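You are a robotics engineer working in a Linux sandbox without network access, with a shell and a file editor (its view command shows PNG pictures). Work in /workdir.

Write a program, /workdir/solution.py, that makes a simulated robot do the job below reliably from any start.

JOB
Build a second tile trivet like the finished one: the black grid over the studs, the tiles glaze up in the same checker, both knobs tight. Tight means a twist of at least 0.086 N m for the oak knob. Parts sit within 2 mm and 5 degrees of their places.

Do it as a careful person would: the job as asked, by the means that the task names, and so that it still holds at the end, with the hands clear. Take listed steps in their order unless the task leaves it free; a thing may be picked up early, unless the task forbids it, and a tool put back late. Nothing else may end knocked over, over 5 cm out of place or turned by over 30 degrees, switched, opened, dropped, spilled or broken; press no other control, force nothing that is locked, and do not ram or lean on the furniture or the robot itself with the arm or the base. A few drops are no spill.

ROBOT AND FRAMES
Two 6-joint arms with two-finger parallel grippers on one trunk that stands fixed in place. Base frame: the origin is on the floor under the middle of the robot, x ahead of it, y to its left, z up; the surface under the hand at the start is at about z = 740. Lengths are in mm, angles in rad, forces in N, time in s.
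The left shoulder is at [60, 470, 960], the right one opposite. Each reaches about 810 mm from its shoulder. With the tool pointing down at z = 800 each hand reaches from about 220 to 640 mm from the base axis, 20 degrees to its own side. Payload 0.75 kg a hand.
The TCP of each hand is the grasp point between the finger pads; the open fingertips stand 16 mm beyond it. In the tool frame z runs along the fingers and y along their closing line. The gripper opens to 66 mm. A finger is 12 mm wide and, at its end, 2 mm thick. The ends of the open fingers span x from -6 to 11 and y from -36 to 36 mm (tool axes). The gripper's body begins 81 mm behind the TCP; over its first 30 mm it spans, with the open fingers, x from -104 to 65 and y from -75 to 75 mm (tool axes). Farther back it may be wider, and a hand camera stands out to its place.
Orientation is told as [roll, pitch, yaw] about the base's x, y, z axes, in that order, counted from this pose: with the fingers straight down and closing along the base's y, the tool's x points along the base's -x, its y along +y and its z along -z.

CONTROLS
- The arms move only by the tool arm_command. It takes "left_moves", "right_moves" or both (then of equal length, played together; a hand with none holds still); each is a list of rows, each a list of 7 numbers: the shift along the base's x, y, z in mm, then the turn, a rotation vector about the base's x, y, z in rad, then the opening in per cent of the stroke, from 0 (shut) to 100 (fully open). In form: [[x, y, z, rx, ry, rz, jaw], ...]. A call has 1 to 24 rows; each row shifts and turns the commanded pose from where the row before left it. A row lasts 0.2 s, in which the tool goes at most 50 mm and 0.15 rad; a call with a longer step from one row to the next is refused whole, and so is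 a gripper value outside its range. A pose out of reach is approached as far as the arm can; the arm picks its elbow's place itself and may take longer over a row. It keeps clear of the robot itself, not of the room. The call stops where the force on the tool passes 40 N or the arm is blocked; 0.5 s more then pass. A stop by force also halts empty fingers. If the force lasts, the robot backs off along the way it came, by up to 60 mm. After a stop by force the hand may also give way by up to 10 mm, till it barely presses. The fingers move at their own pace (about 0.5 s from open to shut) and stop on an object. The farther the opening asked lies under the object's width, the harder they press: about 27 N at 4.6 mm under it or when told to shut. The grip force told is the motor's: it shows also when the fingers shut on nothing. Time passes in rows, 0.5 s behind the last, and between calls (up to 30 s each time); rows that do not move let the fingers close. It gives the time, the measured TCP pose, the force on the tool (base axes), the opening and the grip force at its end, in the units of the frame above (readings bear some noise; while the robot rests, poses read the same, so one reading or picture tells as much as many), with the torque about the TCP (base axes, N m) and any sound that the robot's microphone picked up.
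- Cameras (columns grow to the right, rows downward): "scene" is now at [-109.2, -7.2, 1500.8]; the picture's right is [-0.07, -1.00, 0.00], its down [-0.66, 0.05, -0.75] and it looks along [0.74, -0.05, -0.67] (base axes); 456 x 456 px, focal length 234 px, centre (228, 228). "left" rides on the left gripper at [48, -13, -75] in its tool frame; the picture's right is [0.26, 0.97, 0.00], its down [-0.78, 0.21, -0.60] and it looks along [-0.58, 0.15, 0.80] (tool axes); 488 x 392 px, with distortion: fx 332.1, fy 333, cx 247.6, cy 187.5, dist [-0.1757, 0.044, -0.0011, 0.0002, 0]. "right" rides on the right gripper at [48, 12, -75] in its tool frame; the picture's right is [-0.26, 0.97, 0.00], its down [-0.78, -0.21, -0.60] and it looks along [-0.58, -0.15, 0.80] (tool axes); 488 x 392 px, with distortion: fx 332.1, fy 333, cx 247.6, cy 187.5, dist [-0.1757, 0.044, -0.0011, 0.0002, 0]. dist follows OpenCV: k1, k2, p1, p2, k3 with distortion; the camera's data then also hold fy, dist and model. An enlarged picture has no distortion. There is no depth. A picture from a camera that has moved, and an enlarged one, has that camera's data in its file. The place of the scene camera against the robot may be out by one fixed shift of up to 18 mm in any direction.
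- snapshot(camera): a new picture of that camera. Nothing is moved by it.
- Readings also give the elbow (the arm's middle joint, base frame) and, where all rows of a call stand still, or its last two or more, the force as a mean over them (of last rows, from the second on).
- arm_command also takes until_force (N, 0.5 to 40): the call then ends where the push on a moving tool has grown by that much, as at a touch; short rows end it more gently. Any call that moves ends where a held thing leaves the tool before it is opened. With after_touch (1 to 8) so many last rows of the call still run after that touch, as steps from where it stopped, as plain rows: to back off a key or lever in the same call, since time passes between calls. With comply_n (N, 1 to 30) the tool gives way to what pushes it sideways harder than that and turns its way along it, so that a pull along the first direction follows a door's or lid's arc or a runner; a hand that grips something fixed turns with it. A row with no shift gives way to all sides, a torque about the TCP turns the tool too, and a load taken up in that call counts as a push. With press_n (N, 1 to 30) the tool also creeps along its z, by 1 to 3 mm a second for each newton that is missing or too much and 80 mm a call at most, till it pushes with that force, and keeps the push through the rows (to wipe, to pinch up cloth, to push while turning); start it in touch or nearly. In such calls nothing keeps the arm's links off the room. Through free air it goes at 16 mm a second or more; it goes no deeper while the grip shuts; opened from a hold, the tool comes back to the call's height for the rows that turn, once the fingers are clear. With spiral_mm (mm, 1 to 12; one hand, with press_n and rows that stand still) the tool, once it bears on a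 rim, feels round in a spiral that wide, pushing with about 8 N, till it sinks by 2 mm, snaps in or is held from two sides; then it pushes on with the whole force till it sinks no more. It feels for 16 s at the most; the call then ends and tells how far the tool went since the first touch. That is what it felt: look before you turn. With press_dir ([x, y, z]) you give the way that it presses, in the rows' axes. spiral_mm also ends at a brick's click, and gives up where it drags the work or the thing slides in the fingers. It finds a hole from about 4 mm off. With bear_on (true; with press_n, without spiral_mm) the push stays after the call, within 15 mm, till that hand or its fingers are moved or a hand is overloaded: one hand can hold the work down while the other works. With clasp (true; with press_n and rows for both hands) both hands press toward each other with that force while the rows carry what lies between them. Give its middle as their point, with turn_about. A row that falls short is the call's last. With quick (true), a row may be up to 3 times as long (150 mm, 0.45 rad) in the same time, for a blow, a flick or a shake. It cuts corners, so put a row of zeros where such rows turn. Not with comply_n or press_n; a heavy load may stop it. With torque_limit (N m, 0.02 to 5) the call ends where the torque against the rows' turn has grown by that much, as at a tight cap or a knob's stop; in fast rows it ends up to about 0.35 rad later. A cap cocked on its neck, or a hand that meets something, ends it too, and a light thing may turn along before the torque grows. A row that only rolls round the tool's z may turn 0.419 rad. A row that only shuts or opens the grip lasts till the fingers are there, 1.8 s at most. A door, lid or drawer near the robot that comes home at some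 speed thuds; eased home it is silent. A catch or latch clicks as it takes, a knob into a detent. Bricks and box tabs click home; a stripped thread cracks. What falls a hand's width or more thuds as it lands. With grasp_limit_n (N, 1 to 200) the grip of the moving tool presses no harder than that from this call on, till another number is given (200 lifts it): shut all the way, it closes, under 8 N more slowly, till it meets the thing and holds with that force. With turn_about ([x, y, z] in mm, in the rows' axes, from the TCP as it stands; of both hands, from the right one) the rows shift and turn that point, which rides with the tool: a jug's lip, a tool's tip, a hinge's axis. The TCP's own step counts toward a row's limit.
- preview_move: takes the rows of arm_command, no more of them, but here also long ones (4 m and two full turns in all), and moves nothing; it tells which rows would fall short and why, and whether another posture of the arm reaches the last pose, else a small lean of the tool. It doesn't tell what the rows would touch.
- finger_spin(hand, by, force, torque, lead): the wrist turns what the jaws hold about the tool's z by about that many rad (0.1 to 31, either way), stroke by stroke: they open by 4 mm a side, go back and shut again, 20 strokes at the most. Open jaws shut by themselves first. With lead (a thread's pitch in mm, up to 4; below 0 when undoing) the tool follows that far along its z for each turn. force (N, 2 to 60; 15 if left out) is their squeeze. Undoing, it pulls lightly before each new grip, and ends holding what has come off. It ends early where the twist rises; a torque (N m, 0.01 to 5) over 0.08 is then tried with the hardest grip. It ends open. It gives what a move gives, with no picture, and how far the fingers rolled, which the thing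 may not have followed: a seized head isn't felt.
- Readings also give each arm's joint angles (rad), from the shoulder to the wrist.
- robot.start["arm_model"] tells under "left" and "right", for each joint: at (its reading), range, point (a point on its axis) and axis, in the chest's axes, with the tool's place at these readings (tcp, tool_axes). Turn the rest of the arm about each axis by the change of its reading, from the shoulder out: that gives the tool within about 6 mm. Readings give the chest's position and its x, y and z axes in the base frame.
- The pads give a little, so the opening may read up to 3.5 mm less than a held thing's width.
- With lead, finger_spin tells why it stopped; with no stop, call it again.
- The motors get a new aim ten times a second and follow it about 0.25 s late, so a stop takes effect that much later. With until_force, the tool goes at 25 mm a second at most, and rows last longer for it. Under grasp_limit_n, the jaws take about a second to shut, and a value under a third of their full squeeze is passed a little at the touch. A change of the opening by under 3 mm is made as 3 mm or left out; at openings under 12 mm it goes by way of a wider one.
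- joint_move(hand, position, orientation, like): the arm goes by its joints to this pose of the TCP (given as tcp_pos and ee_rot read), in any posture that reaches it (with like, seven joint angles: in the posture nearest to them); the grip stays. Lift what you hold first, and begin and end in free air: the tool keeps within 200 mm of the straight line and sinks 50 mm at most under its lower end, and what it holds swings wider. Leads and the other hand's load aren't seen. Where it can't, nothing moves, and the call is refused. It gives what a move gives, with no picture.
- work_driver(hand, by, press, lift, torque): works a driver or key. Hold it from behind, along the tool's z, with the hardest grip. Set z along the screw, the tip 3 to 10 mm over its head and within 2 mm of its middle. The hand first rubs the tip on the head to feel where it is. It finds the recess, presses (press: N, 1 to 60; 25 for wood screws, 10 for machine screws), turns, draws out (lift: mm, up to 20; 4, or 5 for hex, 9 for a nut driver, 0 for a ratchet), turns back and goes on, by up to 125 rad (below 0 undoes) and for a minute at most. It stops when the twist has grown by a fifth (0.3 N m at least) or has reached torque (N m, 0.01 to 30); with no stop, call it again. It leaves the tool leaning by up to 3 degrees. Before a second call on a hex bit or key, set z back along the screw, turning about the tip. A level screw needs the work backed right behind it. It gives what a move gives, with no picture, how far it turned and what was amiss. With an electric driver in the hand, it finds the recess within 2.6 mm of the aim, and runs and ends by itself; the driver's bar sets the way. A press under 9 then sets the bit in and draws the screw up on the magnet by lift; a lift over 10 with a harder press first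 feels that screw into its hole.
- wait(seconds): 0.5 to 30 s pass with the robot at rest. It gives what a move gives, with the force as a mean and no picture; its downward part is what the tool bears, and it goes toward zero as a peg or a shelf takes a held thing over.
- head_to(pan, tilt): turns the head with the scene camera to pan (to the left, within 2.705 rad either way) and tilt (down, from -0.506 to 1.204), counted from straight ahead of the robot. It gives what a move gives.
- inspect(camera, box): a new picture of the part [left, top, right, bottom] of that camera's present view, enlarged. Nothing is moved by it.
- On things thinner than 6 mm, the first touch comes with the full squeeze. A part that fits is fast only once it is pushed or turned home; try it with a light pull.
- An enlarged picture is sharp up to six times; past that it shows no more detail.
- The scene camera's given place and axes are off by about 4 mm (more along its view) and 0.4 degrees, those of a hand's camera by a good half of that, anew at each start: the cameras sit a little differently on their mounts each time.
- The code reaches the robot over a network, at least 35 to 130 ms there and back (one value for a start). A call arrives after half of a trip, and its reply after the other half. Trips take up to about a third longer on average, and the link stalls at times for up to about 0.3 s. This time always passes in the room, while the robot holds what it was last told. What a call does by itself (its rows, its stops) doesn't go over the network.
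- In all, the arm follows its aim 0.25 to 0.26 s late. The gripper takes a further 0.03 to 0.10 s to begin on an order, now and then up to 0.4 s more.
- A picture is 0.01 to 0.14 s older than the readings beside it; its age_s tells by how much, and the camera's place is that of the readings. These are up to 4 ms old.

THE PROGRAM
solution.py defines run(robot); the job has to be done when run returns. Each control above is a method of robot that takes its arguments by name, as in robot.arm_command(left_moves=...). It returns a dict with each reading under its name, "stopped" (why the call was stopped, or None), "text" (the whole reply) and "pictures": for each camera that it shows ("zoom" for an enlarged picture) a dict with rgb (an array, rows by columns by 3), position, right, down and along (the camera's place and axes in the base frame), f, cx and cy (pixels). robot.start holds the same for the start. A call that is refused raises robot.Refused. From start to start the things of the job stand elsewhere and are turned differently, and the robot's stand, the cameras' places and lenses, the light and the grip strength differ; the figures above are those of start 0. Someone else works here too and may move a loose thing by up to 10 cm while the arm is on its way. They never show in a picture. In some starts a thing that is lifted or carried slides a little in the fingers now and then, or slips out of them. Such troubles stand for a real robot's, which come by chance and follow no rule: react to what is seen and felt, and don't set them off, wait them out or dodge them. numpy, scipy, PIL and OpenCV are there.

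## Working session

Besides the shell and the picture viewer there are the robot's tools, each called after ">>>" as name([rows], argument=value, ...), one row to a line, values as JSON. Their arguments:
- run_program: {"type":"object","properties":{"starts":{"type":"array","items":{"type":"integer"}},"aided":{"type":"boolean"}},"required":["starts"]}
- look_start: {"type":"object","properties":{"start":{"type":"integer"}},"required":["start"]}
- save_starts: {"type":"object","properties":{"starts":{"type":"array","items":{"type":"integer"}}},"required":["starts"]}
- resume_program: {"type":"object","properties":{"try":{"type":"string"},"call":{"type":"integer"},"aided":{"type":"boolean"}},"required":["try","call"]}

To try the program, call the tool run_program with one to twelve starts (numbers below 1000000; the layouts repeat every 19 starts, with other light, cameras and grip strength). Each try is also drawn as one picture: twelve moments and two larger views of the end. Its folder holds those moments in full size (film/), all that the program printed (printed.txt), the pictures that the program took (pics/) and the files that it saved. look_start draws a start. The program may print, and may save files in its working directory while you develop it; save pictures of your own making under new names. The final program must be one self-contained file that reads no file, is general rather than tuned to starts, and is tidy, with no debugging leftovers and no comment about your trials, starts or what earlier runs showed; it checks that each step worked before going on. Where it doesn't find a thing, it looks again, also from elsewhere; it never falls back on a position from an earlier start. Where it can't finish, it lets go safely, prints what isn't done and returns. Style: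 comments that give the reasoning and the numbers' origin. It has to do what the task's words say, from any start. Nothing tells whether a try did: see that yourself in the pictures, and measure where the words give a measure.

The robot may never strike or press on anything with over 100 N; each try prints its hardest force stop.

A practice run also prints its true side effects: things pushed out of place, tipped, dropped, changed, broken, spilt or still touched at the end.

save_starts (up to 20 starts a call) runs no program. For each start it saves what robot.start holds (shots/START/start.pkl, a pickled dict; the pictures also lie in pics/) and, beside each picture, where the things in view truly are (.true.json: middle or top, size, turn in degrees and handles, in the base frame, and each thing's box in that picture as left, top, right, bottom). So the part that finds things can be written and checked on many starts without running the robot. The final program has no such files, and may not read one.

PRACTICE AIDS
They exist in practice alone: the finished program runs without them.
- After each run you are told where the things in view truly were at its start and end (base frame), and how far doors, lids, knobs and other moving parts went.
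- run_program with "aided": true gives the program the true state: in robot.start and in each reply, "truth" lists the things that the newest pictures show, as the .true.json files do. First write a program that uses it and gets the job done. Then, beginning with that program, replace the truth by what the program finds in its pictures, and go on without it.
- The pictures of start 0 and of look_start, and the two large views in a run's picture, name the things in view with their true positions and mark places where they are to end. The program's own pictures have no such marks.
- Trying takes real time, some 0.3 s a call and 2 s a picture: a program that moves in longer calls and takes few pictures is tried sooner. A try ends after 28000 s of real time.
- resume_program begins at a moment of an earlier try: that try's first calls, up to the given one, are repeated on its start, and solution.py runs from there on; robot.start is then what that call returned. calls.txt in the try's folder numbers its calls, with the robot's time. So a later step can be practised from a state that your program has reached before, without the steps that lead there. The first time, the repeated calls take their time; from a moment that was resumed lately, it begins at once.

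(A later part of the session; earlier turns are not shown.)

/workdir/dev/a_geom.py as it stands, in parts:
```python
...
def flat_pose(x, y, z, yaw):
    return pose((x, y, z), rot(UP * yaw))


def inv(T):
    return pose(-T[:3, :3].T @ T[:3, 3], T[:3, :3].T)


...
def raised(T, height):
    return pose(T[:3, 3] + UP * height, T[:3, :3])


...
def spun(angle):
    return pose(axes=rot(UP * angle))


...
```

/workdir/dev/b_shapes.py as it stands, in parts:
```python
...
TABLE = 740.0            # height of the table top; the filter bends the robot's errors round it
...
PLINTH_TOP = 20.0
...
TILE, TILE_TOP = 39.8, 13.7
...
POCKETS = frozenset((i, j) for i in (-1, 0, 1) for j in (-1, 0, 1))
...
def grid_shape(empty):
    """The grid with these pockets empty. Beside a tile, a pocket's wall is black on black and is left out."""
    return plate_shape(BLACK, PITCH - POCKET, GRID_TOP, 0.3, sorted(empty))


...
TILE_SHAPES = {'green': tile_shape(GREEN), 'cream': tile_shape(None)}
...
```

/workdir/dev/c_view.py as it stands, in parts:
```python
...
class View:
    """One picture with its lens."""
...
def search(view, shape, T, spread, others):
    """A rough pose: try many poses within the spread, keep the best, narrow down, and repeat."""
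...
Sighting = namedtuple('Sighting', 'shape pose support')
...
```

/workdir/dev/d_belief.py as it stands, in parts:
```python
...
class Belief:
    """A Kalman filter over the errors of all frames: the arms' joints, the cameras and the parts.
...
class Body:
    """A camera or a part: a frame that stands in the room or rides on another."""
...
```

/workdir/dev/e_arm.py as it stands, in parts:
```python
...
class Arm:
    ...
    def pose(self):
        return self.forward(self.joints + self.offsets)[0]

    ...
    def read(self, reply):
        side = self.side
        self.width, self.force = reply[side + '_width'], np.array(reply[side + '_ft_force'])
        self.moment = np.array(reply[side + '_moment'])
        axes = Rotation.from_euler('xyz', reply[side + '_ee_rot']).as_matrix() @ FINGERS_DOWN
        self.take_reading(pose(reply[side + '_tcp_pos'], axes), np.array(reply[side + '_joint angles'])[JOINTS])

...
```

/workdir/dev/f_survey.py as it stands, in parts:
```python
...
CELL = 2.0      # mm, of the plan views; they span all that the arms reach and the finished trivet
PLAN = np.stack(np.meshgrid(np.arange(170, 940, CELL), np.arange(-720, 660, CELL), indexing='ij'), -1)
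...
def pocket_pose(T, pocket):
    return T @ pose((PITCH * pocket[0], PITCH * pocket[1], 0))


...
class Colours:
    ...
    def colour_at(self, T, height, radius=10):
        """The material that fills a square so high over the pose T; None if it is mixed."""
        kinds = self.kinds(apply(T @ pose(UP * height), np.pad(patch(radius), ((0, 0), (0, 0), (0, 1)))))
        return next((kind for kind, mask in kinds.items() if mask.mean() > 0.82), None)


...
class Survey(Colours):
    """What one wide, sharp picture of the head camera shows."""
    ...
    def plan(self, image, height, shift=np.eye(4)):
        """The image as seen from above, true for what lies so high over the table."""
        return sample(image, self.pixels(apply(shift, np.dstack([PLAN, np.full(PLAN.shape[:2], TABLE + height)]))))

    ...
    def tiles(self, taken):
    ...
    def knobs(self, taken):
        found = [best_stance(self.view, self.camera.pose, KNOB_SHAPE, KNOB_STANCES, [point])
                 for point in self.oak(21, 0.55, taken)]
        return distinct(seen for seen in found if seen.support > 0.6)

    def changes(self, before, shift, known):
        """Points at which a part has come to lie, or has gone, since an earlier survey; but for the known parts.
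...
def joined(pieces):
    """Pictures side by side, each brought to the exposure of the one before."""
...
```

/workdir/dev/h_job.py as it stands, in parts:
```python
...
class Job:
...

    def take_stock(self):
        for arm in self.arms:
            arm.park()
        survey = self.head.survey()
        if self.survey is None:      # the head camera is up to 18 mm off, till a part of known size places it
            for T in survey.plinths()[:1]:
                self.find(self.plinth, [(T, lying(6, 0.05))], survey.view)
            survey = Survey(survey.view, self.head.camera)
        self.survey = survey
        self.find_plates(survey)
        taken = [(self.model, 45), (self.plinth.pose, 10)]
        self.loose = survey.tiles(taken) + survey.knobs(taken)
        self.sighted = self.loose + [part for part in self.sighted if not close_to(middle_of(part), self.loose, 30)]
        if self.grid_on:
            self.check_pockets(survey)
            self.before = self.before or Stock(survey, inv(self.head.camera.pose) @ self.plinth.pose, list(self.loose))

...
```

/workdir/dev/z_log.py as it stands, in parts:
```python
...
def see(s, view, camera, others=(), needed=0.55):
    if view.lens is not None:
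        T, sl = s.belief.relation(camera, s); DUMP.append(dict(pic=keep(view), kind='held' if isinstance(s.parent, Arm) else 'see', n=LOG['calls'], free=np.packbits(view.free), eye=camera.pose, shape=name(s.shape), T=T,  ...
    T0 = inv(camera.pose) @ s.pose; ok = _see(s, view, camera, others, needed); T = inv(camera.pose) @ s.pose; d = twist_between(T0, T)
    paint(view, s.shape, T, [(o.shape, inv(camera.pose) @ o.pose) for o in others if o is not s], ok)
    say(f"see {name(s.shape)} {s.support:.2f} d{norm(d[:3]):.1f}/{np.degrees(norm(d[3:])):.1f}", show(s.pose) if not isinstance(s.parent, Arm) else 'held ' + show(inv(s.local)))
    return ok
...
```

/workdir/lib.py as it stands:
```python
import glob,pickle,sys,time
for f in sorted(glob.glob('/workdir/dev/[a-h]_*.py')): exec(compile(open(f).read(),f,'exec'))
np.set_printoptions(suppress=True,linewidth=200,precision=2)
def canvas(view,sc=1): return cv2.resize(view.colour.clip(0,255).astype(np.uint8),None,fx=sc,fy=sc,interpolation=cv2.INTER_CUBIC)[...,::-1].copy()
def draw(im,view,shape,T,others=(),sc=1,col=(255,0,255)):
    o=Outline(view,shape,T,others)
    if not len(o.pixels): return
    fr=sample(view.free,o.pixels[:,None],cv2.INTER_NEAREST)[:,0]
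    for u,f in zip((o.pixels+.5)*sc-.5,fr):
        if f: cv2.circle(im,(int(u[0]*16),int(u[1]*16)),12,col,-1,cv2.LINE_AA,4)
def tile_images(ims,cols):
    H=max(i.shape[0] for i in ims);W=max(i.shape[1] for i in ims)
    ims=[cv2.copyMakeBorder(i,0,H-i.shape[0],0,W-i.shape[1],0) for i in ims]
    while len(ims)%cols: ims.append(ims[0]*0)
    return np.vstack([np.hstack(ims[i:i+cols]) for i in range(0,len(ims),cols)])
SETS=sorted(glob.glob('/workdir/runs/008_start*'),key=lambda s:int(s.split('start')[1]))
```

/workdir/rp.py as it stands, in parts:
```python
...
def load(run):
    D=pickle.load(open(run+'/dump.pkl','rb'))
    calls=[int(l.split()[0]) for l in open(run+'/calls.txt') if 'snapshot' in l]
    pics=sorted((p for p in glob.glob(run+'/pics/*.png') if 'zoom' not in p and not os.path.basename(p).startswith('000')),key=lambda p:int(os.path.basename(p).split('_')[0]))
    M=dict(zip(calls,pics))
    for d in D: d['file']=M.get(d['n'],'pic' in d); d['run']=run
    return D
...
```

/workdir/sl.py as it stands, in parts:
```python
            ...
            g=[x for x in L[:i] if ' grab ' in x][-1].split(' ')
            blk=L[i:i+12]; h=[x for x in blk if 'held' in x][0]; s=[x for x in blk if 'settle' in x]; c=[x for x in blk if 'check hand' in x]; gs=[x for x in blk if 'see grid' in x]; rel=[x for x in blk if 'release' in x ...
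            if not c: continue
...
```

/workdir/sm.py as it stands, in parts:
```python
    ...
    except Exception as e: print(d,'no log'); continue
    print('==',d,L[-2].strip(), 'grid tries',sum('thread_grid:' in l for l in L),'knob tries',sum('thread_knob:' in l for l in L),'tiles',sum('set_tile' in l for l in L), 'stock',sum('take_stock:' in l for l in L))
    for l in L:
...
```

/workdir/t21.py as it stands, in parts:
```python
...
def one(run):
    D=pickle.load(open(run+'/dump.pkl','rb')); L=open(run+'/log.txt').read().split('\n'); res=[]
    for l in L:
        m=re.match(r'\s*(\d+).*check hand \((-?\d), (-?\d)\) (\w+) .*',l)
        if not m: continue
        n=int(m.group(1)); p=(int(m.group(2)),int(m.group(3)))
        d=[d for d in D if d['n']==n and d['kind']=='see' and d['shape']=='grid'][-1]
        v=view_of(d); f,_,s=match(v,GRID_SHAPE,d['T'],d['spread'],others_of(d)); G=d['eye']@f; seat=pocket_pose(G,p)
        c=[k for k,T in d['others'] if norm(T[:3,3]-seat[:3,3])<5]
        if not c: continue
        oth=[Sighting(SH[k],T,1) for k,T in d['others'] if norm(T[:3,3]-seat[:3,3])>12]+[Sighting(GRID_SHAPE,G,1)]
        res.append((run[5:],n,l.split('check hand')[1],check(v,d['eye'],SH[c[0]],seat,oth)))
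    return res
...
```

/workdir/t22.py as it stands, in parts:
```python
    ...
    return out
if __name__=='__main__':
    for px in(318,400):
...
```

View /workdir/v/a.png

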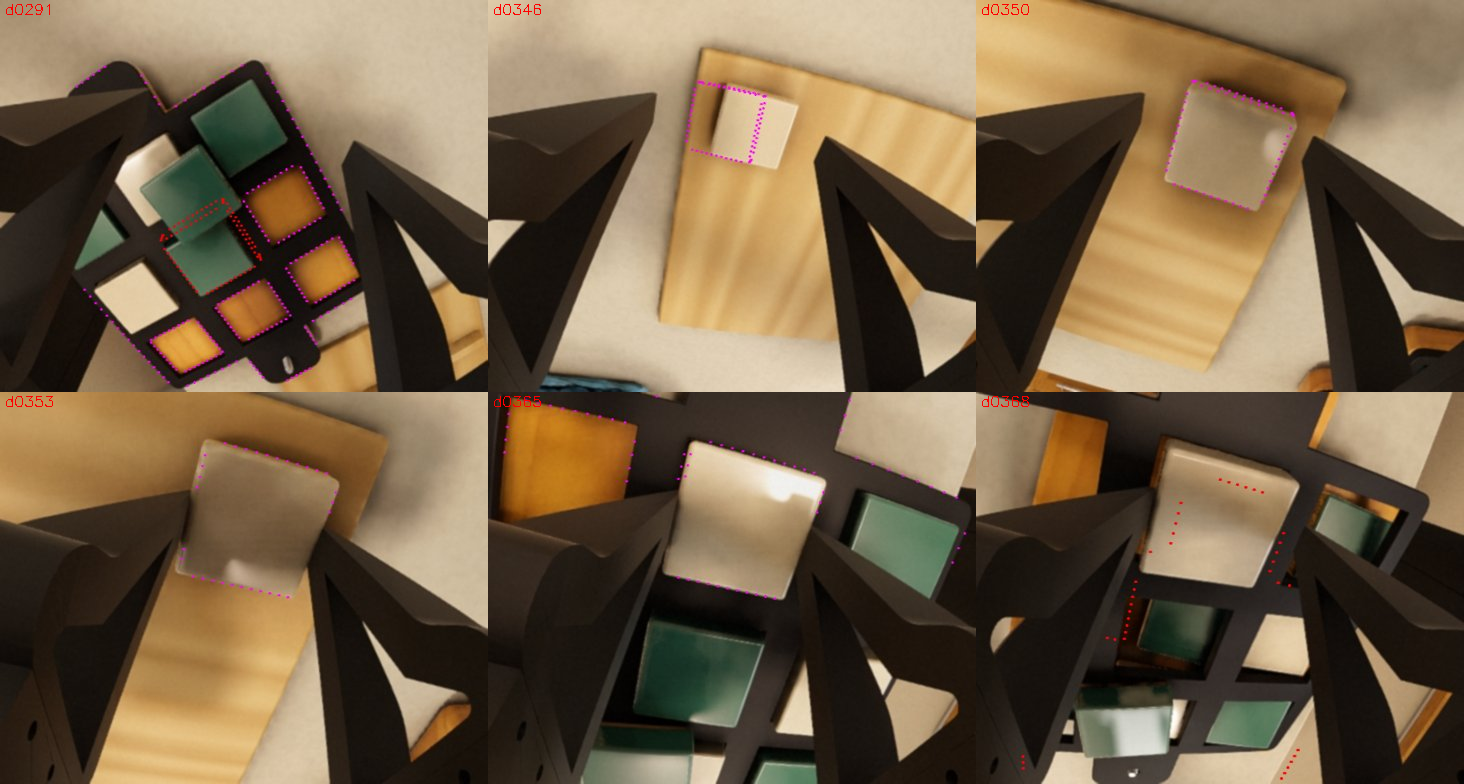

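```bash
cd /workdir; cat dev/c_view.py dev/d_belief.py; ls runs/041_start53/pics | head -30 | tr '\n' ' '; sed -n 1,14p runs/041_start53/calls.txt | cut -c1-150
```

```text
# ---------------------------------------------------------------- pictures

OUT_OF_VIEW = -1.0      # the support of a fit where too little of the shape shows to tell


class View:
    """One picture with its lens."""

    def __init__(self, picture):
        axes = np.array([picture['right'], picture['down'], picture['along']]).T
        self.told = pose(picture['position'], square_up(axes))
        self.focal = np.array([picture['f'], picture.get('fy', picture['f'])])
        self.centre = np.array([picture['cx'], picture['cy']]) - 0.5   # OpenCV counts from pixel middles
        self.lens = picture.get('dist')
        self.colour = cv2.GaussianBlur(picture['rgb'].astype(np.float32), (0, 0), 0.7)
        self.log = np.log(self.colour + 10)     # the 10 keeps the grain of black things small
        self.free = np.zeros(self.colour.shape[:2], np.uint8)
        self.free[3:-3, 3:-3] = 1

    def pixels(self, points):
        depth = np.maximum(points[..., 2], 1.0)
        x, y = points[..., 0] / depth, points[..., 1] / depth
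        if self.lens is not None:
            k1, k2, p1, p2, k3 = self.lens
            r = x * x + y * y
            gain = 1 + r * (k1 + r * (k2 + r * k3))
            x, y = (x * gain + 2 * p1 * x * y + p2 * (r + 2 * x * x),
                    y * gain + 2 * p2 * x * y + p1 * (r + 2 * y * y))
        return np.clip(np.stack([x, y], -1) * self.focal + self.centre, -9000, 9000)

    def cover(self, points, margin):
        """Leave out what a convex thing with these corners covers."""
        hull = cv2.convexHull(self.pixels(points).round().astype(np.int32))
        cv2.fillConvexPoly(self.free, hull, 0)
        cv2.polylines(self.free, [hull], True, 0, 2 * margin)


def sample(image, pixels, method=cv2.INTER_LINEAR):
    """The image at a table of pixels."""
    return cv2.remap(image, pixels.astype(np.float32), None, method, borderMode=cv2.BORDER_REPLICATE)


def difference(step):
    """The size of a step in colour. Hue counts more than brightness, which shadows change too."""
    grey = step.mean(-1, keepdims=True)
    return norm(grey + 2.5 * (step - grey))


class Outline:
    """What a camera should see of a shape that stands at the pose T in the camera's frame."""

    def __init__(self, view, shape, T, others):
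        eye = inv(T)[:3, 3]
        points, tangent, out, rim, own = shape.outline(eye)
        shown = ~shape.hides(points, eye, own)
        for other, place in others:
            into = inv(place) @ T
            shown &= ~other.hides(apply(into, points), apply(into, eye))
        self.lever, tangent, out = (v[shown] @ T[:3, :3].T for v in (points, tangent, out))
        self.rim = rim[shown]
        points = self.lever + T[:3, 3]
        self.pixels = view.pixels(points)
        lens = np.stack([view.pixels(points + 0.01 * way) - self.pixels for way in np.eye(3)], -1) / 0.01
        self.tangent = unit(np.einsum('nij,nj->ni', lens, tangent))
        self.normal = self.tangent @ [[0, 1], [-1, 0]]
        self.normal *= np.sign(np.einsum('ni,nij,nj->n', self.normal, lens, out))[:, None]
        pull = np.einsum('ni,nij->nj', self.normal, lens)
        self.slope = np.c_[pull, np.cross(self.lever, pull)]   # pixels outward per unit of twist


def contrast(view, shape, pixels, normal, rim, reach):
    """For each trial (a row of pixels), how well its edges part the shape from its surroundings."""
    low = np.clip(pixels.min((0, 1)) - 3 * reach, 0, np.array(view.free.shape[::-1]) - 1).astype(int)
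    high = np.maximum(pixels.max((0, 1)) + 3 * reach, low + 1).astype(int)
    image = view.log[low[1]:high[1], low[0]:high[0]]
    image = cv2.GaussianBlur(image if shape.tint is None else image @ np.float32(shape.tint), (0, 0), reach / 3)
    step = sample(image, pixels - low - reach * normal) - sample(image, pixels - low + reach * normal)
    score = np.tanh(difference(step) / 0.2) if shape.tint is None else np.tanh(step / 0.4) * rim
    return (score * sample(view.free, pixels, cv2.INTER_NEAREST)).mean(1)


def search(view, shape, T, spread, others):
    """A rough pose: try many poses within the spread, keep the best, narrow down, and repeat."""
    random = np.random.default_rng(0)
    root = np.linalg.cholesky(spread)
    mean, width = np.zeros(6), 1.3 * np.eye(6)
    for _ in range(12):
        centre = nudged(T, root @ mean)
        seen = Outline(view, shape, centre, others)
        if len(seen.pixels) < 8:
            break
        doubt = np.median(norm(seen.slope @ root @ width))
        if doubt < 1.0:
            break
        trials = mean + random.standard_normal((500, 6)) @ width.T
        twists = (trials - mean) @ root.T
        few = slice(None, None, 1 + len(seen.pixels) // 160)
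        points = seen.lever[few] @ rot(-twists[:, 3:]) + (centre[:3, 3] + twists[:, :3])[:, None]
        reach = np.clip(0.7 * doubt, 2.0, max(2.0, 0.3 * shape.narrowest * view.focal[0] / T[2, 3]))
        score = contrast(view, shape, view.pixels(points), seen.normal[few], seen.rim[few], reach)
        best = trials[np.argsort(0.004 * dot(trials, trials) - score)[:30]]
        mean, width = best.mean(0), np.linalg.cholesky(np.cov(best.T) + 0.05 * width @ width.T)
    return nudged(T, root @ mean)


def find_edges(view, shape, seen, reach):
    """Along each sample's normal: how far off the likeliest edge lies, and how much it counts."""
    steps = np.arange(-2 * reach - 1, 2 * reach + 1.1, 0.5)
    line = seen.pixels[:, None] + steps[:, None] * seen.normal[:, None]
    profile = sum(sample(view.colour, line + k * seen.tangent[:, None], cv2.INTER_CUBIC)
                  for k in (-3, -1.5, 0, 1.5, 3)) / 5
    strength = difference(profile[:, 2:] - profile[:, :-2])
    before, here, after = strength[:, :-2], strength[:, 1:-1], strength[:, 2:]
    # Grain makes steps of about 2 levels a pixel; from 10 on an edge is a plain one.
    worth = (here >= before) * (here > after) * here ** 2 / (here ** 2 + 6.0 ** 2)
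    if shape.tint is not None:
        tinted = np.log(np.maximum(profile, 0) + 10) @ shape.tint
        # The tint falls across the shape's outline, but hardly across a shadow's.
        worth *= np.where(seen.rim[:, None], np.clip((tinted[:, :-4] - tinted[:, 4:]) / 0.05, 0.2, 1.0), 1.0)
    rows = np.arange(len(worth))
    k = (worth * np.exp(-0.5 * (steps[2:-2] / reach) ** 2)).argmax(1)
    a, b, c = before[rows, k], here[rows, k], after[rows, k]
    offset = steps[k + 2] + np.clip(0.25 * (a - c) / np.minimum(a - 2 * b + c, -1e-6), -0.25, 0.25)
    free = sample(view.free, seen.pixels[:, None], cv2.INTER_NEAREST)[:, 0] > 0
    return offset, worth[rows, k] * free, free


def match(view, shape, T, spread, others):
    """Fit a shape's edges to a picture, starting from the pose T with the covariance spread.

    Gives the pose, its covariance and its support: the share of the outline in view that lies on edges.
    """
    fitted, prior = search(view, shape, T, spread, others), np.linalg.inv(spread)
    for reach in (3.0, 3.0, 2.0, 1.5, 1.5):
        seen = Outline(view, shape, fitted, others)
        if len(seen.pixels) < 12:
            return T, spread, OUT_OF_VIEW
        offset, worth, free = find_edges(view, shape, seen, reach)
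        if free.sum() < 12:
            return T, spread, OUT_OF_VIEW
        # A crease is a soft change of shade, less sure than a silhouette. Samples on one edge share
        # their errors, so that many of them count as about 30 with half a pixel of noise each.
        weight = np.where(seen.rim, 1.0, 0.25) * free
        trust = worth * weight * min(1.0, 30 / free.sum()) / 0.5 ** 2
        twist, back = np.zeros(6), twist_between(fitted, T)
        for _ in range(4):
            miss = offset - seen.slope @ twist
            weighted = seen.slope.T * (trust / (1 + (miss / (0.4 * reach)) ** 2))
            information = weighted @ seen.slope + prior
            twist = np.linalg.solve(information, weighted @ offset + prior @ back)
        fitted = nudged(fitted, twist)
    near = abs(miss) < max(1.0, 0.5 * view.focal[0] / fitted[2, 3])     # the shapes are true to half a mm
    support = np.average(np.minimum(2 * worth, 1) * near, weights=weight)
    return fitted, np.linalg.inv(information), support


Sighting = namedtuple('Sighting', 'shape pose support')


def try_pose(view, eye, shape, T, sigmas, others=()):
    """Match a shape near the pose T in the picture of a camera at eye; all in the base frame."""
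    into = inv(eye)
    turn = np.kron(np.eye(2), into[:3, :3])
    fitted, _, support = match(view, shape, into @ T, turn @ np.diag(np.square(sigmas)) @ turn.T,
                               [(other.shape, into @ other.pose) for other in others])
    return Sighting(shape, eye @ fitted, support)


def tipped(angle, count, period=2 * np.pi):
    """Axes that are tipped over by an angle, in so many directions."""
    return [rot(UP * period * k / count) @ rot(LEFT * angle) for k in range(count)]


# Ways to stand, the likeliest first: the axes to try, the doubt in their tilt and yaw, and a bonus.
# A knob stands on its stem, rocks on its dome, or lies on the rims of its head and stem.
KNOB_STANCES = [([np.eye(3)], 0.005, 0.01, 0.18), (tipped(np.pi, 1), 0.1, 0.01, 0.03), (tipped(1.3, 8), 0.12, 0.25, 0.0)]
# A tile lies flat or leans from a board to the table; once it has fallen, it may stand on edge or lean steeply.
TILE_STANCES = [(tipped(0, 3, QUARTER), 0.005, 0.2, 0.07), (tipped(0.3, 12), 0.1, 0.2, 0.0),
                (tipped(QUARTER, 6, np.pi), 0.01, 0.2, 0.03), (tipped(0.7, 12) + tipped(1.15, 12), 0.15, 0.2, -0.04)]


def best_stance(view, eye, shape, stances, middles, others=(), doubt=4.0, judge=lambda seen: seen):
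    """Find how a tile or knob stands whose middle lies within about so many mm of one of these points."""
    tries = []
    for group, tilt, yaw, bonus in stances:
        for start in (pose(middle, axes) @ pose(-centre_of(shape)) for middle in middles for axes in group):
            seen = try_pose(view, eye, shape, start, lying(doubt, yaw, doubt, tilt), others)
            if tilt_of(seen.pose) >= 0.6 * tilt_of(start):      # else it is an earlier stance again
                seen = judge(seen)
                tries.append((seen.support + bonus, seen))
        score, best = max(tries, key=lambda entry: entry[0])
        if score > 0.93:
            break
    return best


def stances_of(shape):
    return KNOB_STANCES if shape is KNOB_SHAPE else TILE_STANCES


def centre_of(shape):
    return UP * (KNOB_TOP if shape is KNOB_SHAPE else TILE_TOP) / 2


def middle_of(part):
    return apply(part.pose, centre_of(part.shape))


def facing(part, way):
    """A tile's outline is the same either way up: this is the one with its glaze toward that way."""
    if part.shape is KNOB_SHAPE or part.pose[:3, 2] @ way > 0:
        return part
    return part._replace(pose=part.pose @ pose(UP * TILE_TOP, rot(LEFT * np.pi)))


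def upright(part):
    """Whether a part can go to its place in one grasp: the hand leans by half a radian at the most."""
    return tilt_of(part.pose) < 0.55


# ---------------------------------------------------------------- what is known where

class Belief:
    """A Kalman filter over the errors of all frames: the arms' joints, the cameras and the parts.

    Every picture of a part ties that part to a camera, so that the joints' offsets, which put a
    hand several degrees off its readings, come out along with the places of the parts.
    """

    def __init__(self):
        self.frames, self.cov = [], np.zeros((0, 0))

    def add(self, frame, sigmas):
        """Enter a frame; gives the place of its errors in the filter."""
        self.frames.append(frame)
        self.cov = np.pad(self.cov, (0, len(sigmas)))
        span = slice(len(self.cov) - len(sigmas), len(self.cov))
        self.blur(span, sigmas)
        return span

    def blur(self, span, sigmas, keep=1.0):
        """Add doubt to some errors, after keeping only a share of what they were."""
        self.cov[span] *= keep
        self.cov[:, span] *= keep
        self.cov[span, span] += np.diag(np.square(sigmas))

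    def relation(self, camera, part):
        """The part's pose in the camera's frame, and how the errors twist it."""
        C, T = camera.pose, part.pose
        shift, turn = np.split(part.motion() - camera.motion(), 2)
        back = C[:3, :3].T
        return inv(C) @ T, np.vstack([back @ (shift - skew(T[:3, 3]) @ turn), back @ turn])

    def measure(self, camera, part, fitted, fitted_cov):
        """Take over a fit that was made with this filter's own spread as its prior."""
        _, slope = self.relation(camera, part)
        spread = slope @ self.cov @ slope.T
        gain = self.cov @ slope.T @ np.linalg.inv(spread)
        for _ in range(3):      # a large correction is not quite linear
            errors = gain @ twist_between(inv(camera.pose) @ part.pose, fitted)
            for frame in self.frames:
                frame.correct(errors[frame.span])
        self.cov -= gain @ (spread - fitted_cov) @ gain.T
        self.cov = (self.cov + self.cov.T) / 2


class Body:
    """A camera or a part: a frame that stands in the room or rides on another."""

    def __init__(self, belief, local, sigmas, parent=None, shape=None):
        self.belief, self.local, self.parent, self.shape = belief, local, parent, shape
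        self.span = belief.add(self, sigmas)

    @property
    def pose(self):
        return self.local if self.parent is None else self.parent.pose @ self.local

    @property
    def position(self):
        return self.pose[:3, 3]

    def correct(self, twist):
        self.local = nudged(self.local, twist)

    def motion(self):
        """How each error in the filter shifts (at the base's origin) and turns this frame."""
        if self.parent is None:
            axes, motion = np.eye(3), np.zeros((6, len(self.belief.cov)))
        else:
            axes, motion = self.parent.pose[:3, :3], self.parent.motion()
        motion[:, self.span] = np.block([[axes, skew(self.position) @ axes], [0 * axes, axes]])
        return motion

    def put(self, T, sigmas, parent=None):
        """Start anew from the pose T, riding on parent; the sigmas count in the parent's axes."""
        self.parent, self.local = parent, T if parent is None else inv(parent.pose) @ T
        self.belief.blur(self.span, sigmas, keep=0.0)

    def loosen(self, sigmas):
        self.belief.blur(self.span, sigmas)

    def fit(self, view, camera, others=()):
        """Match this part in a picture, where the others may hide it; nothing is taken over yet."""
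        T, slope = self.belief.relation(camera, self)
        blockers = [(other.shape, inv(camera.pose) @ other.pose) for other in others if other is not self]
        return match(view, self.shape, T, slope @ self.belief.cov @ slope.T, blockers)

    def see(self, view, camera, others=(), needed=0.55):
        """Match this part in a picture and take the fit over, if enough of the outline lies on edges."""
        fitted, cov, self.support = self.fit(view, camera, others)
        if self.support >= needed:
            self.belief.measure(camera, self, fitted, cov)
        return self.support >= needed


def lying(shift, yaw, height=0.3, tilt=0.002):
    """The sigmas of something that lies on a level surface."""
    return [shift, shift, height, tilt, tilt, yaw]


000_left.json 000_left.png 000_right.json 000_right.png 000_scene.json 000_scene.png 002_scene.json 002_scene.png 005_zoom.json 005_zoom.png 006_zoom.json 006_zoom.png 007_zoom.json 007_zoom.png 008_zoom.json 008_zoom.png 009_zoom.json 009_zoom.png 010_zoom.json 010_zoom.png 011_zoom.json 011_zoom.png 012_zoom.json 012_zoom.png 016_right.json 016_right.png 019_right.json 019_right.png 023_right.json 023_right.png 1 1.2 s head_to
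2 1.3 s snapshot
3 2.8 s joint_move
4 4.7 s joint_move
5 4.8 s inspect
6 4.9 s inspect
7 5.0 s inspect
8 5.1 s inspect
9 5.2 s inspect
10 5.3 s inspect
11 5.5 s inspect
12 5.6 s inspect
13 30.4 s arm_command
14 31.4 s arm_command
```

```bash
cd /workdir; cat > sv.py <<'EOF'
from lib import *
import json,os,re,types
class Cam:
    def __init__(s,T): s.pose=T
    @property
    def position(s): return s.pose[:3,3]
def pic(run,n):
    f=f'{run}/pics/{n:03d}_zoom'; j=json.load(open(f+'.json')); j['rgb']=cv2.imread(f+'.png')[...,::-1]; return j
def stocks(run):
    """(call of first zoom, grid pose, filled) for every take_stock with the grid on"""
    L=open(run+'/log.txt').read().split('\n'); out=[]
    for i,l in enumerate(L):
        if 'take_stock:' in l and 'on True' in l:
            j=max(k for k in range(i) if L[k].rstrip().endswith('take_stock'))
            g=[x for x in L[j:i] if 'see grid' in x]
            if not g: continue
            n=int(g[0].split()[0]); m=re.search(r'\[(.*?)\] yaw(\S+)',g[-1]); p=np.array(m[1].split(),float)
            out.append((n-7,flat_pose(*p[:2],TABLE+PLINTH_TOP,np.radians(float(m[2]))),int(re.search(r'filled (\d)',l)[1]),l))
    return out
def survey_at(run,n,G):
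    P=[pic(run,n+k) for k in range(8)]
    rows=[];
    for p in P:
        if rows and abs(rows[-1][0]['cy']-p['cy'])<1: rows[-1].append(p)
        else: rows.append([p])
    v=View(dict(P[0],rgb=joined([joined([p['rgb'] for p in r]).swapaxes(0,1) for r in rows]).swapaxes(0,1)))
    B=Belief(); cam=Body(B,v.told,[10.]*3+[.007]*3); g=Body(B,G,[.3,.3,.1,.001,.001,.003],None,grid_shape(set()))
    g.see(v,cam); return Survey(v,cam),g.support
def fitted(S,G):
    out=[]
    for p in POCKETS:
        c=S.colour_at(pocket_pose(G,p),TILE_TOP,6)
        if c in TILE_SHAPES: out.append(Sighting(TILE_SHAPES[c],pocket_pose(G,p),1))
    return out
if __name__=='__main__':
    run='runs/'+sys.argv[1]; st=stocks(run); print([(s[0],s[2]) for s in st])
    n0,G0,*_=st[0]; S0,su=survey_at(run,n0,G0); n1,G1,*_=st[int(sys.argv[2])]; S1,s1=survey_at(run,n1,G1); print(su,s1)
    if G0[:3,0]@G1[:3,0]<0: G0=G0@spun(np.pi)
    taken=[(raised(G1,-PLINTH_TOP),10)]
    known=fitted(S1,G1)+S1.tiles(taken)+S1.knobs(taken)
    pts=S1.changes(S0,G0@inv(G1),known); print(np.round(pts))
    ims=[]
    for S in (S0,S1):
        im=S.plan(S.view.colour,25).clip(0,255).astype(np.uint8)[...,::-1].copy()
        for p in pts: cv2.circle(im,tuple(((p[:2]-PLAN[0,0])/CELL)[::-1].astype(int)),5,(0,0,255),1)
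        ims.append(cv2.resize(im[::-1,::-1][120:,20:520],None,fx=2,fy=2))
    cv2.imwrite('v/a.png',np.vstack(ims))
EOF
OMP_NUM_THREADS=1 python sv.py 041_start53 8
```

```text
[(90, 0), (120, 0), (148, 0), (207, 1), (293, 3), (341, 4), (525, 8), (549, 8), (578, 8), (608, 8), (640, 8), (669, 8), (701, 8), (730, 8), (768, 8), (798, 8), (826, 8)]Traceback (most recent call last):
  File "/workdir/sv.py", line 37, in <module>
    n0,G0,*_=st[0]; S0,su=survey_at(run,n0,G0); n1,G1,*_=st[int(sys.argv[2])]; S1,s1=survey_at(run,n1,G1); print(su,s1)
                          ~~~~~~~~~^^^^^^^^^^^
  File "/workdir/sv.py", line 21, in survey_at
    P=[pic(run,n+k) for k in range(8)]
       ~~~^^^^^^^^^
  File "/workdir/sv.py", line 8, in pic
    f=f'{run}/pics/{n:03d}_zoom'; j=json.load(open(f+'.json')); j['rgb']=cv2.imread(f+'.png')[...,::-1]; return j
                                              ~~~~^^^^^^^^^^^
FileNotFoundError: [Errno 2] No such file or directory: 'runs/041_start53/pics/090_zoom.json'
```

View /workdir/v/a.png

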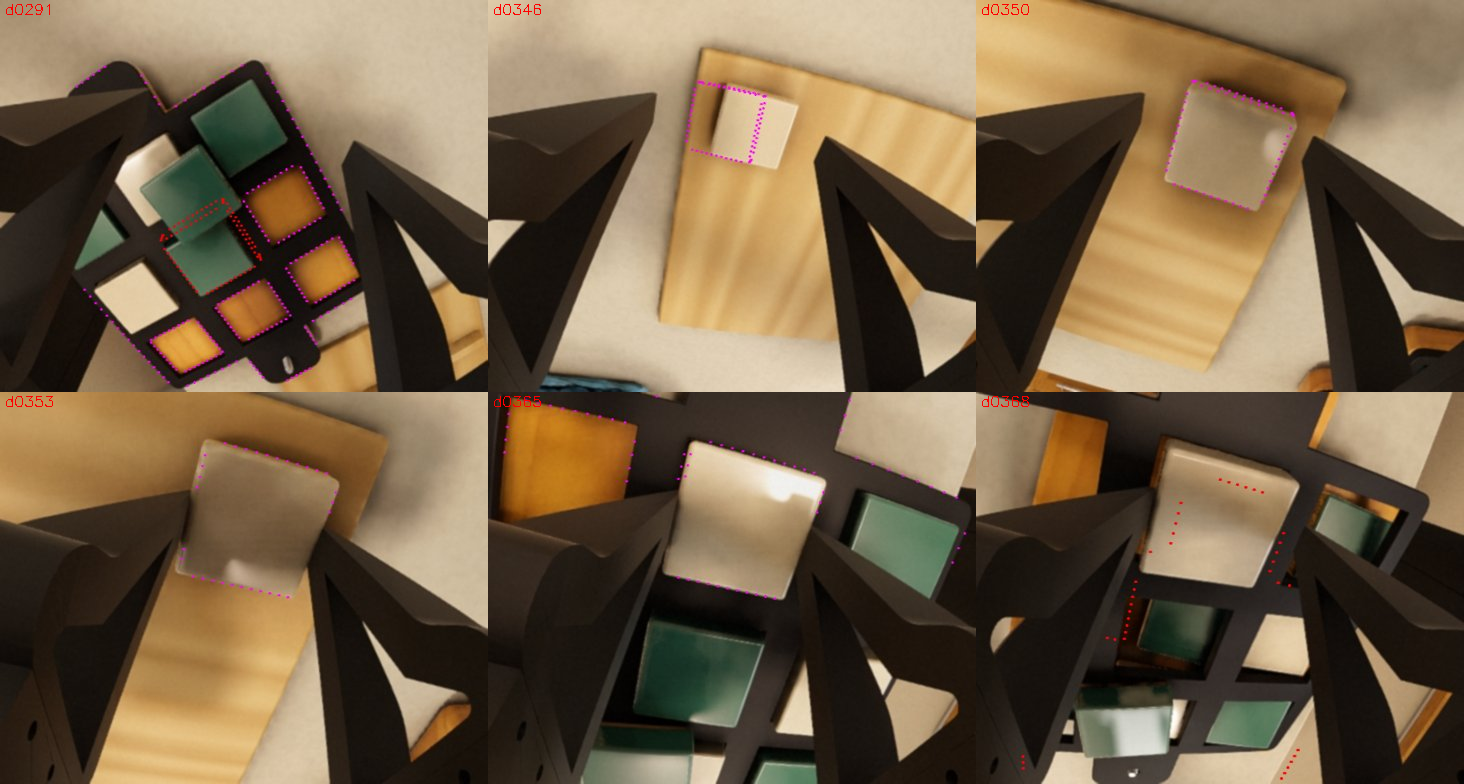

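```bash
cd /workdir; ls runs/041_start53/pics/*.png | xargs -n1 basename | sed 's/.png//' | tr '\n' ' ' | cut -c1-1500; echo; sed -n 88,99p runs/041_start53/calls.txt
```

```text
000_left 000_right 000_scene 002_scene 005_zoom 006_zoom 007_zoom 008_zoom 009_zoom 010_zoom 011_zoom 012_zoom 016_right 019_right 023_right 039_zoom 040_zoom 041_zoom 042_zoom 043_zoom 044_zoom 045_zoom 046_zoom 051_right 064_zoom 065_zoom 066_zoom 068_zoom 069_zoom 070_zoom 071_zoom 072_zoom 076_right 078_right 086_right 087_zoom 088_zoom 090_right 091_zoom 092_zoom 107_zoom 108_zoom 109_zoom 110_zoom 111_zoom 112_zoom 113_zoom 114_zoom 117_left 119_left 121_left 124_left 127_left 140_zoom 141_zoom 142_zoom 143_zoom 144_zoom 145_zoom 147_zoom 148_zoom 152_left 155_left 161_left 164_left 172_zoom 173_zoom 174_zoom 175_zoom 176_zoom 177_zoom 178_zoom 179_zoom 183_left 185_left 187_left 190_left 194_left 200_left 203_left 208_left 211_left 213_left 215_left 219_left 224_left 236_zoom 237_zoom 238_zoom 239_zoom 240_zoom 241_zoom 242_zoom 243_zoom 244_zoom 245_zoom 249_left 251_left 253_left 257_left 263_left 266_left 275_left 279_left 281_left 283_left 286_left 290_left 293_left 296_left 302_left 305_left 308_left 311_left 315_left 327_zoom 328_zoom 329_zoom 330_zoom 331_zoom 332_zoom 333_zoom 334_zoom 335_zoom 337_zoom 340_left 342_left 344_left 347_left 349_left 352_left 355_left 357_left 361_left 365_left 368_left 373_left 376_left 379_zoom 380_zoom 381_zoom 382_zoom 383_zoom 384_zoom 385_zoom 386_zoom 387_zoom 388_zoom 391_left 393_left 399_right 401_right 407_left 409_left 414_right 421_left 423_left 426_left 430_left 433_left 436_left 441_left 444_left 446_left 448_left 4

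88 179.6 s arm_command
89 182.1 s joint_move
90 182.2 s inspect
91 182.3 s inspect
92 182.4 s inspect
93 182.5 s inspect
94 182.6 s inspect
95 182.7 s inspect
96 182.8 s inspect
97 182.9 s inspect
98 198.6 s arm_command
99 198.7 s snapshot
```

```bash
cd /workdir; python - <<'EOF'
s=open('sv.py').read()
s=s.replace("""    f=f'{run}/pics/{n:03d}_zoom'; j=""","""    calls=[int(l.split()[0]) for l in open(run+'/calls.txt') if 'inspect' in l]
    fs=sorted(glob.glob(run+'/pics/*_zoom.png'),key=lambda p:int(os.path.basename(p).split('_')[0]))
    f=fs[calls.index(n)][:-4]; j=""")
open('sv.py','w').write(s)
EOF
grep -c inspect runs/041_start53/calls.txt; ls runs/041_start53/pics/*_zoom.png | wc -l; OMP_NUM_THREADS=1 python sv.py 041_start53 6
```

```text
192
192
[(90, 0), (120, 0), (148, 0), (207, 1), (293, 3), (341, 4), (525, 8), (549, 8), (578, 8), (608, 8), (640, 8), (669, 8), (701, 8), (730, 8), (768, 8), (798, 8), (826, 8)]Traceback (most recent call last):
  File "/workdir/sv.py", line 39, in <module>
    n0,G0,*_=st[0]; S0,su=survey_at(run,n0,G0); n1,G1,*_=st[int(sys.argv[2])]; S1,s1=survey_at(run,n1,G1); print(su,s1)
                          ~~~~~~~~~^^^^^^^^^^^
  File "/workdir/sv.py", line 29, in survey_at
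    B=Belief(); cam=Body(B,v.told,[10.]*3+[.007]*3); g=Body(B,G,[.3,.3,.1,.001,.001,.003],None,grid_shape(set()))
                                                                                               ~~~~~~~~~~^^^^^^^
TypeError: unhashable type: 'set'
```

```bash
cd /workdir; sed -i 's/grid_shape(set())/grid_shape(frozenset())/' sv.py; OMP_NUM_THREADS=1 python sv.py 041_start53 6
```

```text
[(90, 0), (120, 0), (148, 0), (207, 1), (293, 3), (341, 4), (525, 8), (549, 8), (578, 8), (608, 8), (640, 8), (669, 8), (701, 8), (730, 8), (768, 8), (798, 8), (826, 8)]
1.0 1.0
[[ 694.  632.  765.]
 [ 842.  592.  765.]
 [ 674.  582.  765.]
 [ 586.  236.  765.]
 [ 578.  160.  765.]
 [ 726.  516.  765.]
 [ 442.  310.  765.]
 [ 516.  160.  765.]
 [ 602.  304.  765.]
 [ 516.  310.  765.]
 [ 440.  238.  765.]
 [ 444.  164.  765.]
 [ 516.  238.  765.]
 [ 764.  456.  765.]
 [ 634.  492.  765.]
 [ 904.  582.  765.]
 [ 692.  454.  765.]
 [ 584.  532.  765.]
 [ 782.  586.  765.]
 [ 862.  524.  765.]
 [ 610.  598.  765.]
 [ 692.   46.  765.]
 [ 708.   86.  765.]
 [ 722.  -54.  765.]
 [ 676.   10.  765.]
 [ 806.  138.  765.]
 [ 394.  172.  765.]
 [ 460. -720.  765.]
 [ 490.  658.  765.]
 [ 518. -720.  765.]
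 [ 656. -566.  765.]
 [ 830.  -80.  765.]
 [ 414. -148.  765.]
 [ 710. -564.  765.]
 [ 672. -470.  765.]
 [ 624. -720.  765.]
 [ 596. -564.  765.]
 [ 634. -618.  765.]
 [ 938. -720.  765.]
 [ 596. -514.  765.]]
```

View /workdir/v/a.png

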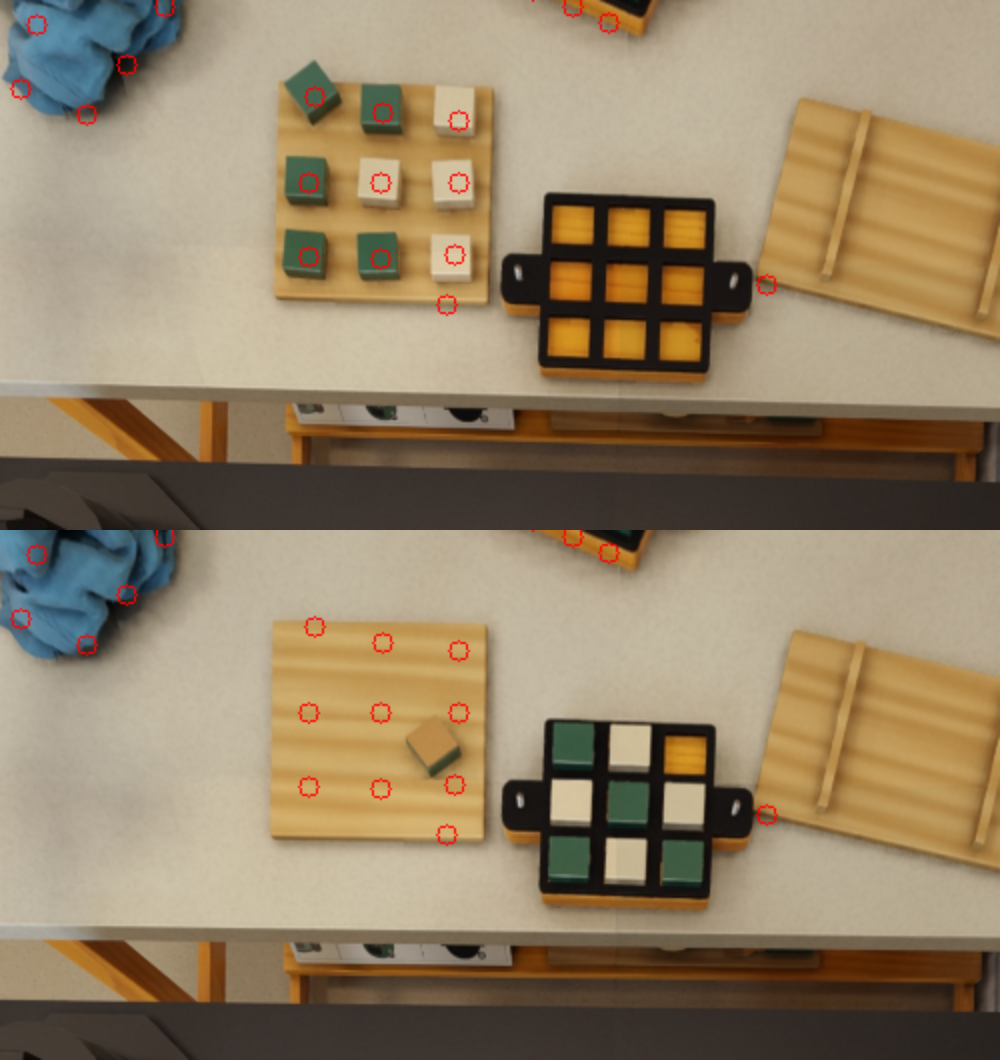

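```bash
cd /workdir; cat > t24.py <<'EOF'
import glob,re,numpy as np
rows=[]
for d in sorted(glob.glob('runs/03[3-9]_*')+glob.glob('runs/04*')):
    try: L=open(d+'/log.txt').read().split('\n')
    except: continue
    for i,l in enumerate(L):
        if re.search(r'slide_in \[',l):
            seq=[]
            for k in (range(i-4,i+9)):
                m=k<len(L) and re.search(r'see (green|cream) (\S+) .*held \[(.*?)\] yaw(\S+) tilt(\S+)',L[k])
                if m:
                    z=float(m[3].split()[2]); t=np.radians(180-float(m[5])); seq.append((k-i,z-16*np.cos(t)-4.9*abs(np.sin(t))))
            res=next((x for x in L[i:i+12] if 'slide_in:' in x),'')
            pre=[v for k,v in seq if k>0]
            if pre and res: rows.append((pre[0],pre[-1],d[5:],l.split()[0],res.split('slide_in:')[1],next((x.split('grip:')[1] for x in L[i:i+16] if 'grip: 48' in x),'')))
v=np.array([r[0] for r in rows]); print(len(v),np.percentile(v,[0,1,5,25,50,75,95,99,100]).round(1))
for r in sorted(rows)[:22]: print(f'{r[0]:.1f} {r[1]:.1f}',*r[2:])
print()
for r in sorted(rows)[-8:]: print(f'{r[0]:.1f} {r[1]:.1f}',*r[2:])
EOF
python t24.py; sed -n 1,60p dev/b_shapes.py | grep -n -E "^[A-Z_, ]+ =" ; grep -n -A14 "def finger_section" dev/b_shapes.py
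```

```text
295 [ 0.7  1.3  2.8  4.9  6.1  7.   8.8 11.3 17.2]
0.7 1.3 036_start35 280  False [-1.47  1.59  4.26]  48 -> 48.1
1.2 1.1 036_start25 208  True [-0.65  0.57  3.47]  48 -> 48.0
1.2 0.7 036_start35 271  False [-0.9   1.58  4.45] 
1.3 1.4 036_start34 285  False [-0.53 -0.67  3.75] 
1.3 1.0 036_start35 287  False [-1.12  1.58  4.5 ]  48 -> 48.1
1.4 1.6 036_start34 305  True [-0.57 -0.62  3.7 ]  48 -> 47.9
1.4 1.4 036_start34 297  False [-0.38  0.4   3.8 ]  48 -> 47.9
1.7 1.8 036_start26 272  True [-0.8  -0.75  2.87]  48 -> 47.8
2.2 2.2 036_start35 358  True [-0.3   0.89  2.54]  48 -> 47.7
2.5 2.7 036_start23 264  True [0.42 0.1  2.1 ]  48 -> 48.0
2.6 2.7 036_start24 274  True [-0.74 -0.65  2.16]  48 -> 47.8
2.6 1.8 036_start34 243  True [-0.35  0.57  3.08]  48 -> 47.2
2.6 2.6 041_start41 428  True [-0.4  -0.23  2.25]  48 -> 47.9
2.8 3.0 036_start26 201  True [0.31 0.42 2.55]  48 -> 48.3
2.8 2.9 036_start31 366  True [-0.6  -0.66  1.89]  48 -> 47.7
2.8 2.8 036_start34 209  False [-0.24 -0.01  3.75]  48 -> 48.1
2.8 1.7 036_start34 221  True [-0.41 -0.24  3.67]  48 -> 48.1
2.8 2.6 041_start53 392  True [-0.49  0.57  2.69]  48 -> 47.3
2.9 2.9 036_start33 231  True [-0.46  0.9   1.83]  48 -> 47.8
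3.1 3.4 036_start36 182  True [-0.66 -0.55  1.19]  48 -> 47.8
3.2 3.2 036_start35 335  True [-0.31 -0.43  1.83]  48 -> 48.1
3.2 3.3 036_start31 389  True [-0.77 -0.76  0.98]  48 -> 47.7

10.1 10.1 038_start42 362  True [ 0.23 -0.37  1.14]  48 -> 47.7
10.4 10.2 041_start53 261  True [0.1  0.28 0.77]  48 -> 47.7
10.5 9.3 038_start44 581  True [-0.11  0.23  2.3 ]  48 -> 48.0
10.5 10.0 041_start53 232  True [-0.21  0.25  1.03]  48 -> 47.7
11.3 11.1 038_start45 149  True [-0.37  0.15  0.18]  48 -> 47.9
11.4 11.0 037_start75 143  True [-1.09  0.37  0.79]  48 -> 48.0
12.0 12.2 038_start44 262  True [ 0.85  0.79 -0.22]  48 -> 48.0
17.2 17.9 037_start28 196  True [ 2.89  0.56 -5.75]  48 -> 47.9
5:TABLE = 740.0            # height of the table top; the filter bends the robot's errors round it
6:BOARD = 9.0              # thickness of the two boards on which the parts are laid out
7:RAILS, RAIL_X = 21.0, 80.0     # the two rails on the grid's board: their top over the table, and half their distance
8:BODY, LENGTH, TAB = 171.5, 251.0, 47.8     # plinth and grid: square body, length and width over the tabs
9:PLINTH_TOP = 20.0
10:STUD_X, STUD = 107.0, 17.0                # the studs' distance from the middle, and their length
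11:GRID_TOP, PITCH, POCKET = 5.7, 56.1, 41.3
12:STUD_END = STUD - GRID_TOP
13:TILE, TILE_TOP = 39.8, 13.7
14:HEAD_RADIUS, STEM_RADIUS, STEM_TOP, KNOB_TOP = 14.8, 8.8, 16.2, 32.3
15:FINGERTIP = np.array([3.6, 0.0, 16.0])     # middle between the fingers' ends, in the tool's frame
16:POCKETS = frozenset((i, j) for i in (-1, 0, 1) for j in (-1, 0, 1))
143:def finger_section(opening, side, back):
144-    """Corners of a finger's cross-section, so far back from its tip, in the tool's frame."""
145-    far, near = -1.35 - 0.353 * back, 8.5 + 0.202 * back
146-    inner, outer = opening / 2 + 0.095 * back, opening / 2 + 2.15 + 0.426 * back
147-    return np.array([(x, side * y, FINGERTIP[2] - back)
148-                     for x, y in ((far, inner), (near, inner), (near, outer), (far, outer))])
149-
150-
151-def fingers_shape(opening):
152-    """The last 24 mm of both fingers, where their edges are straight."""
153-    shape = Shape(BLACK, 10.0)
154-    for side in (-1, 1):
155-        tip, root = finger_section(opening, side, 0), finger_section(opening, side, 24)
156-        shape.add_solid(np.vstack([tip, root]))
157-        faces = [-side * unit(np.cross(root[k] - tip[k], tip[k - 1] - tip[k])) for k in range(4)]
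```

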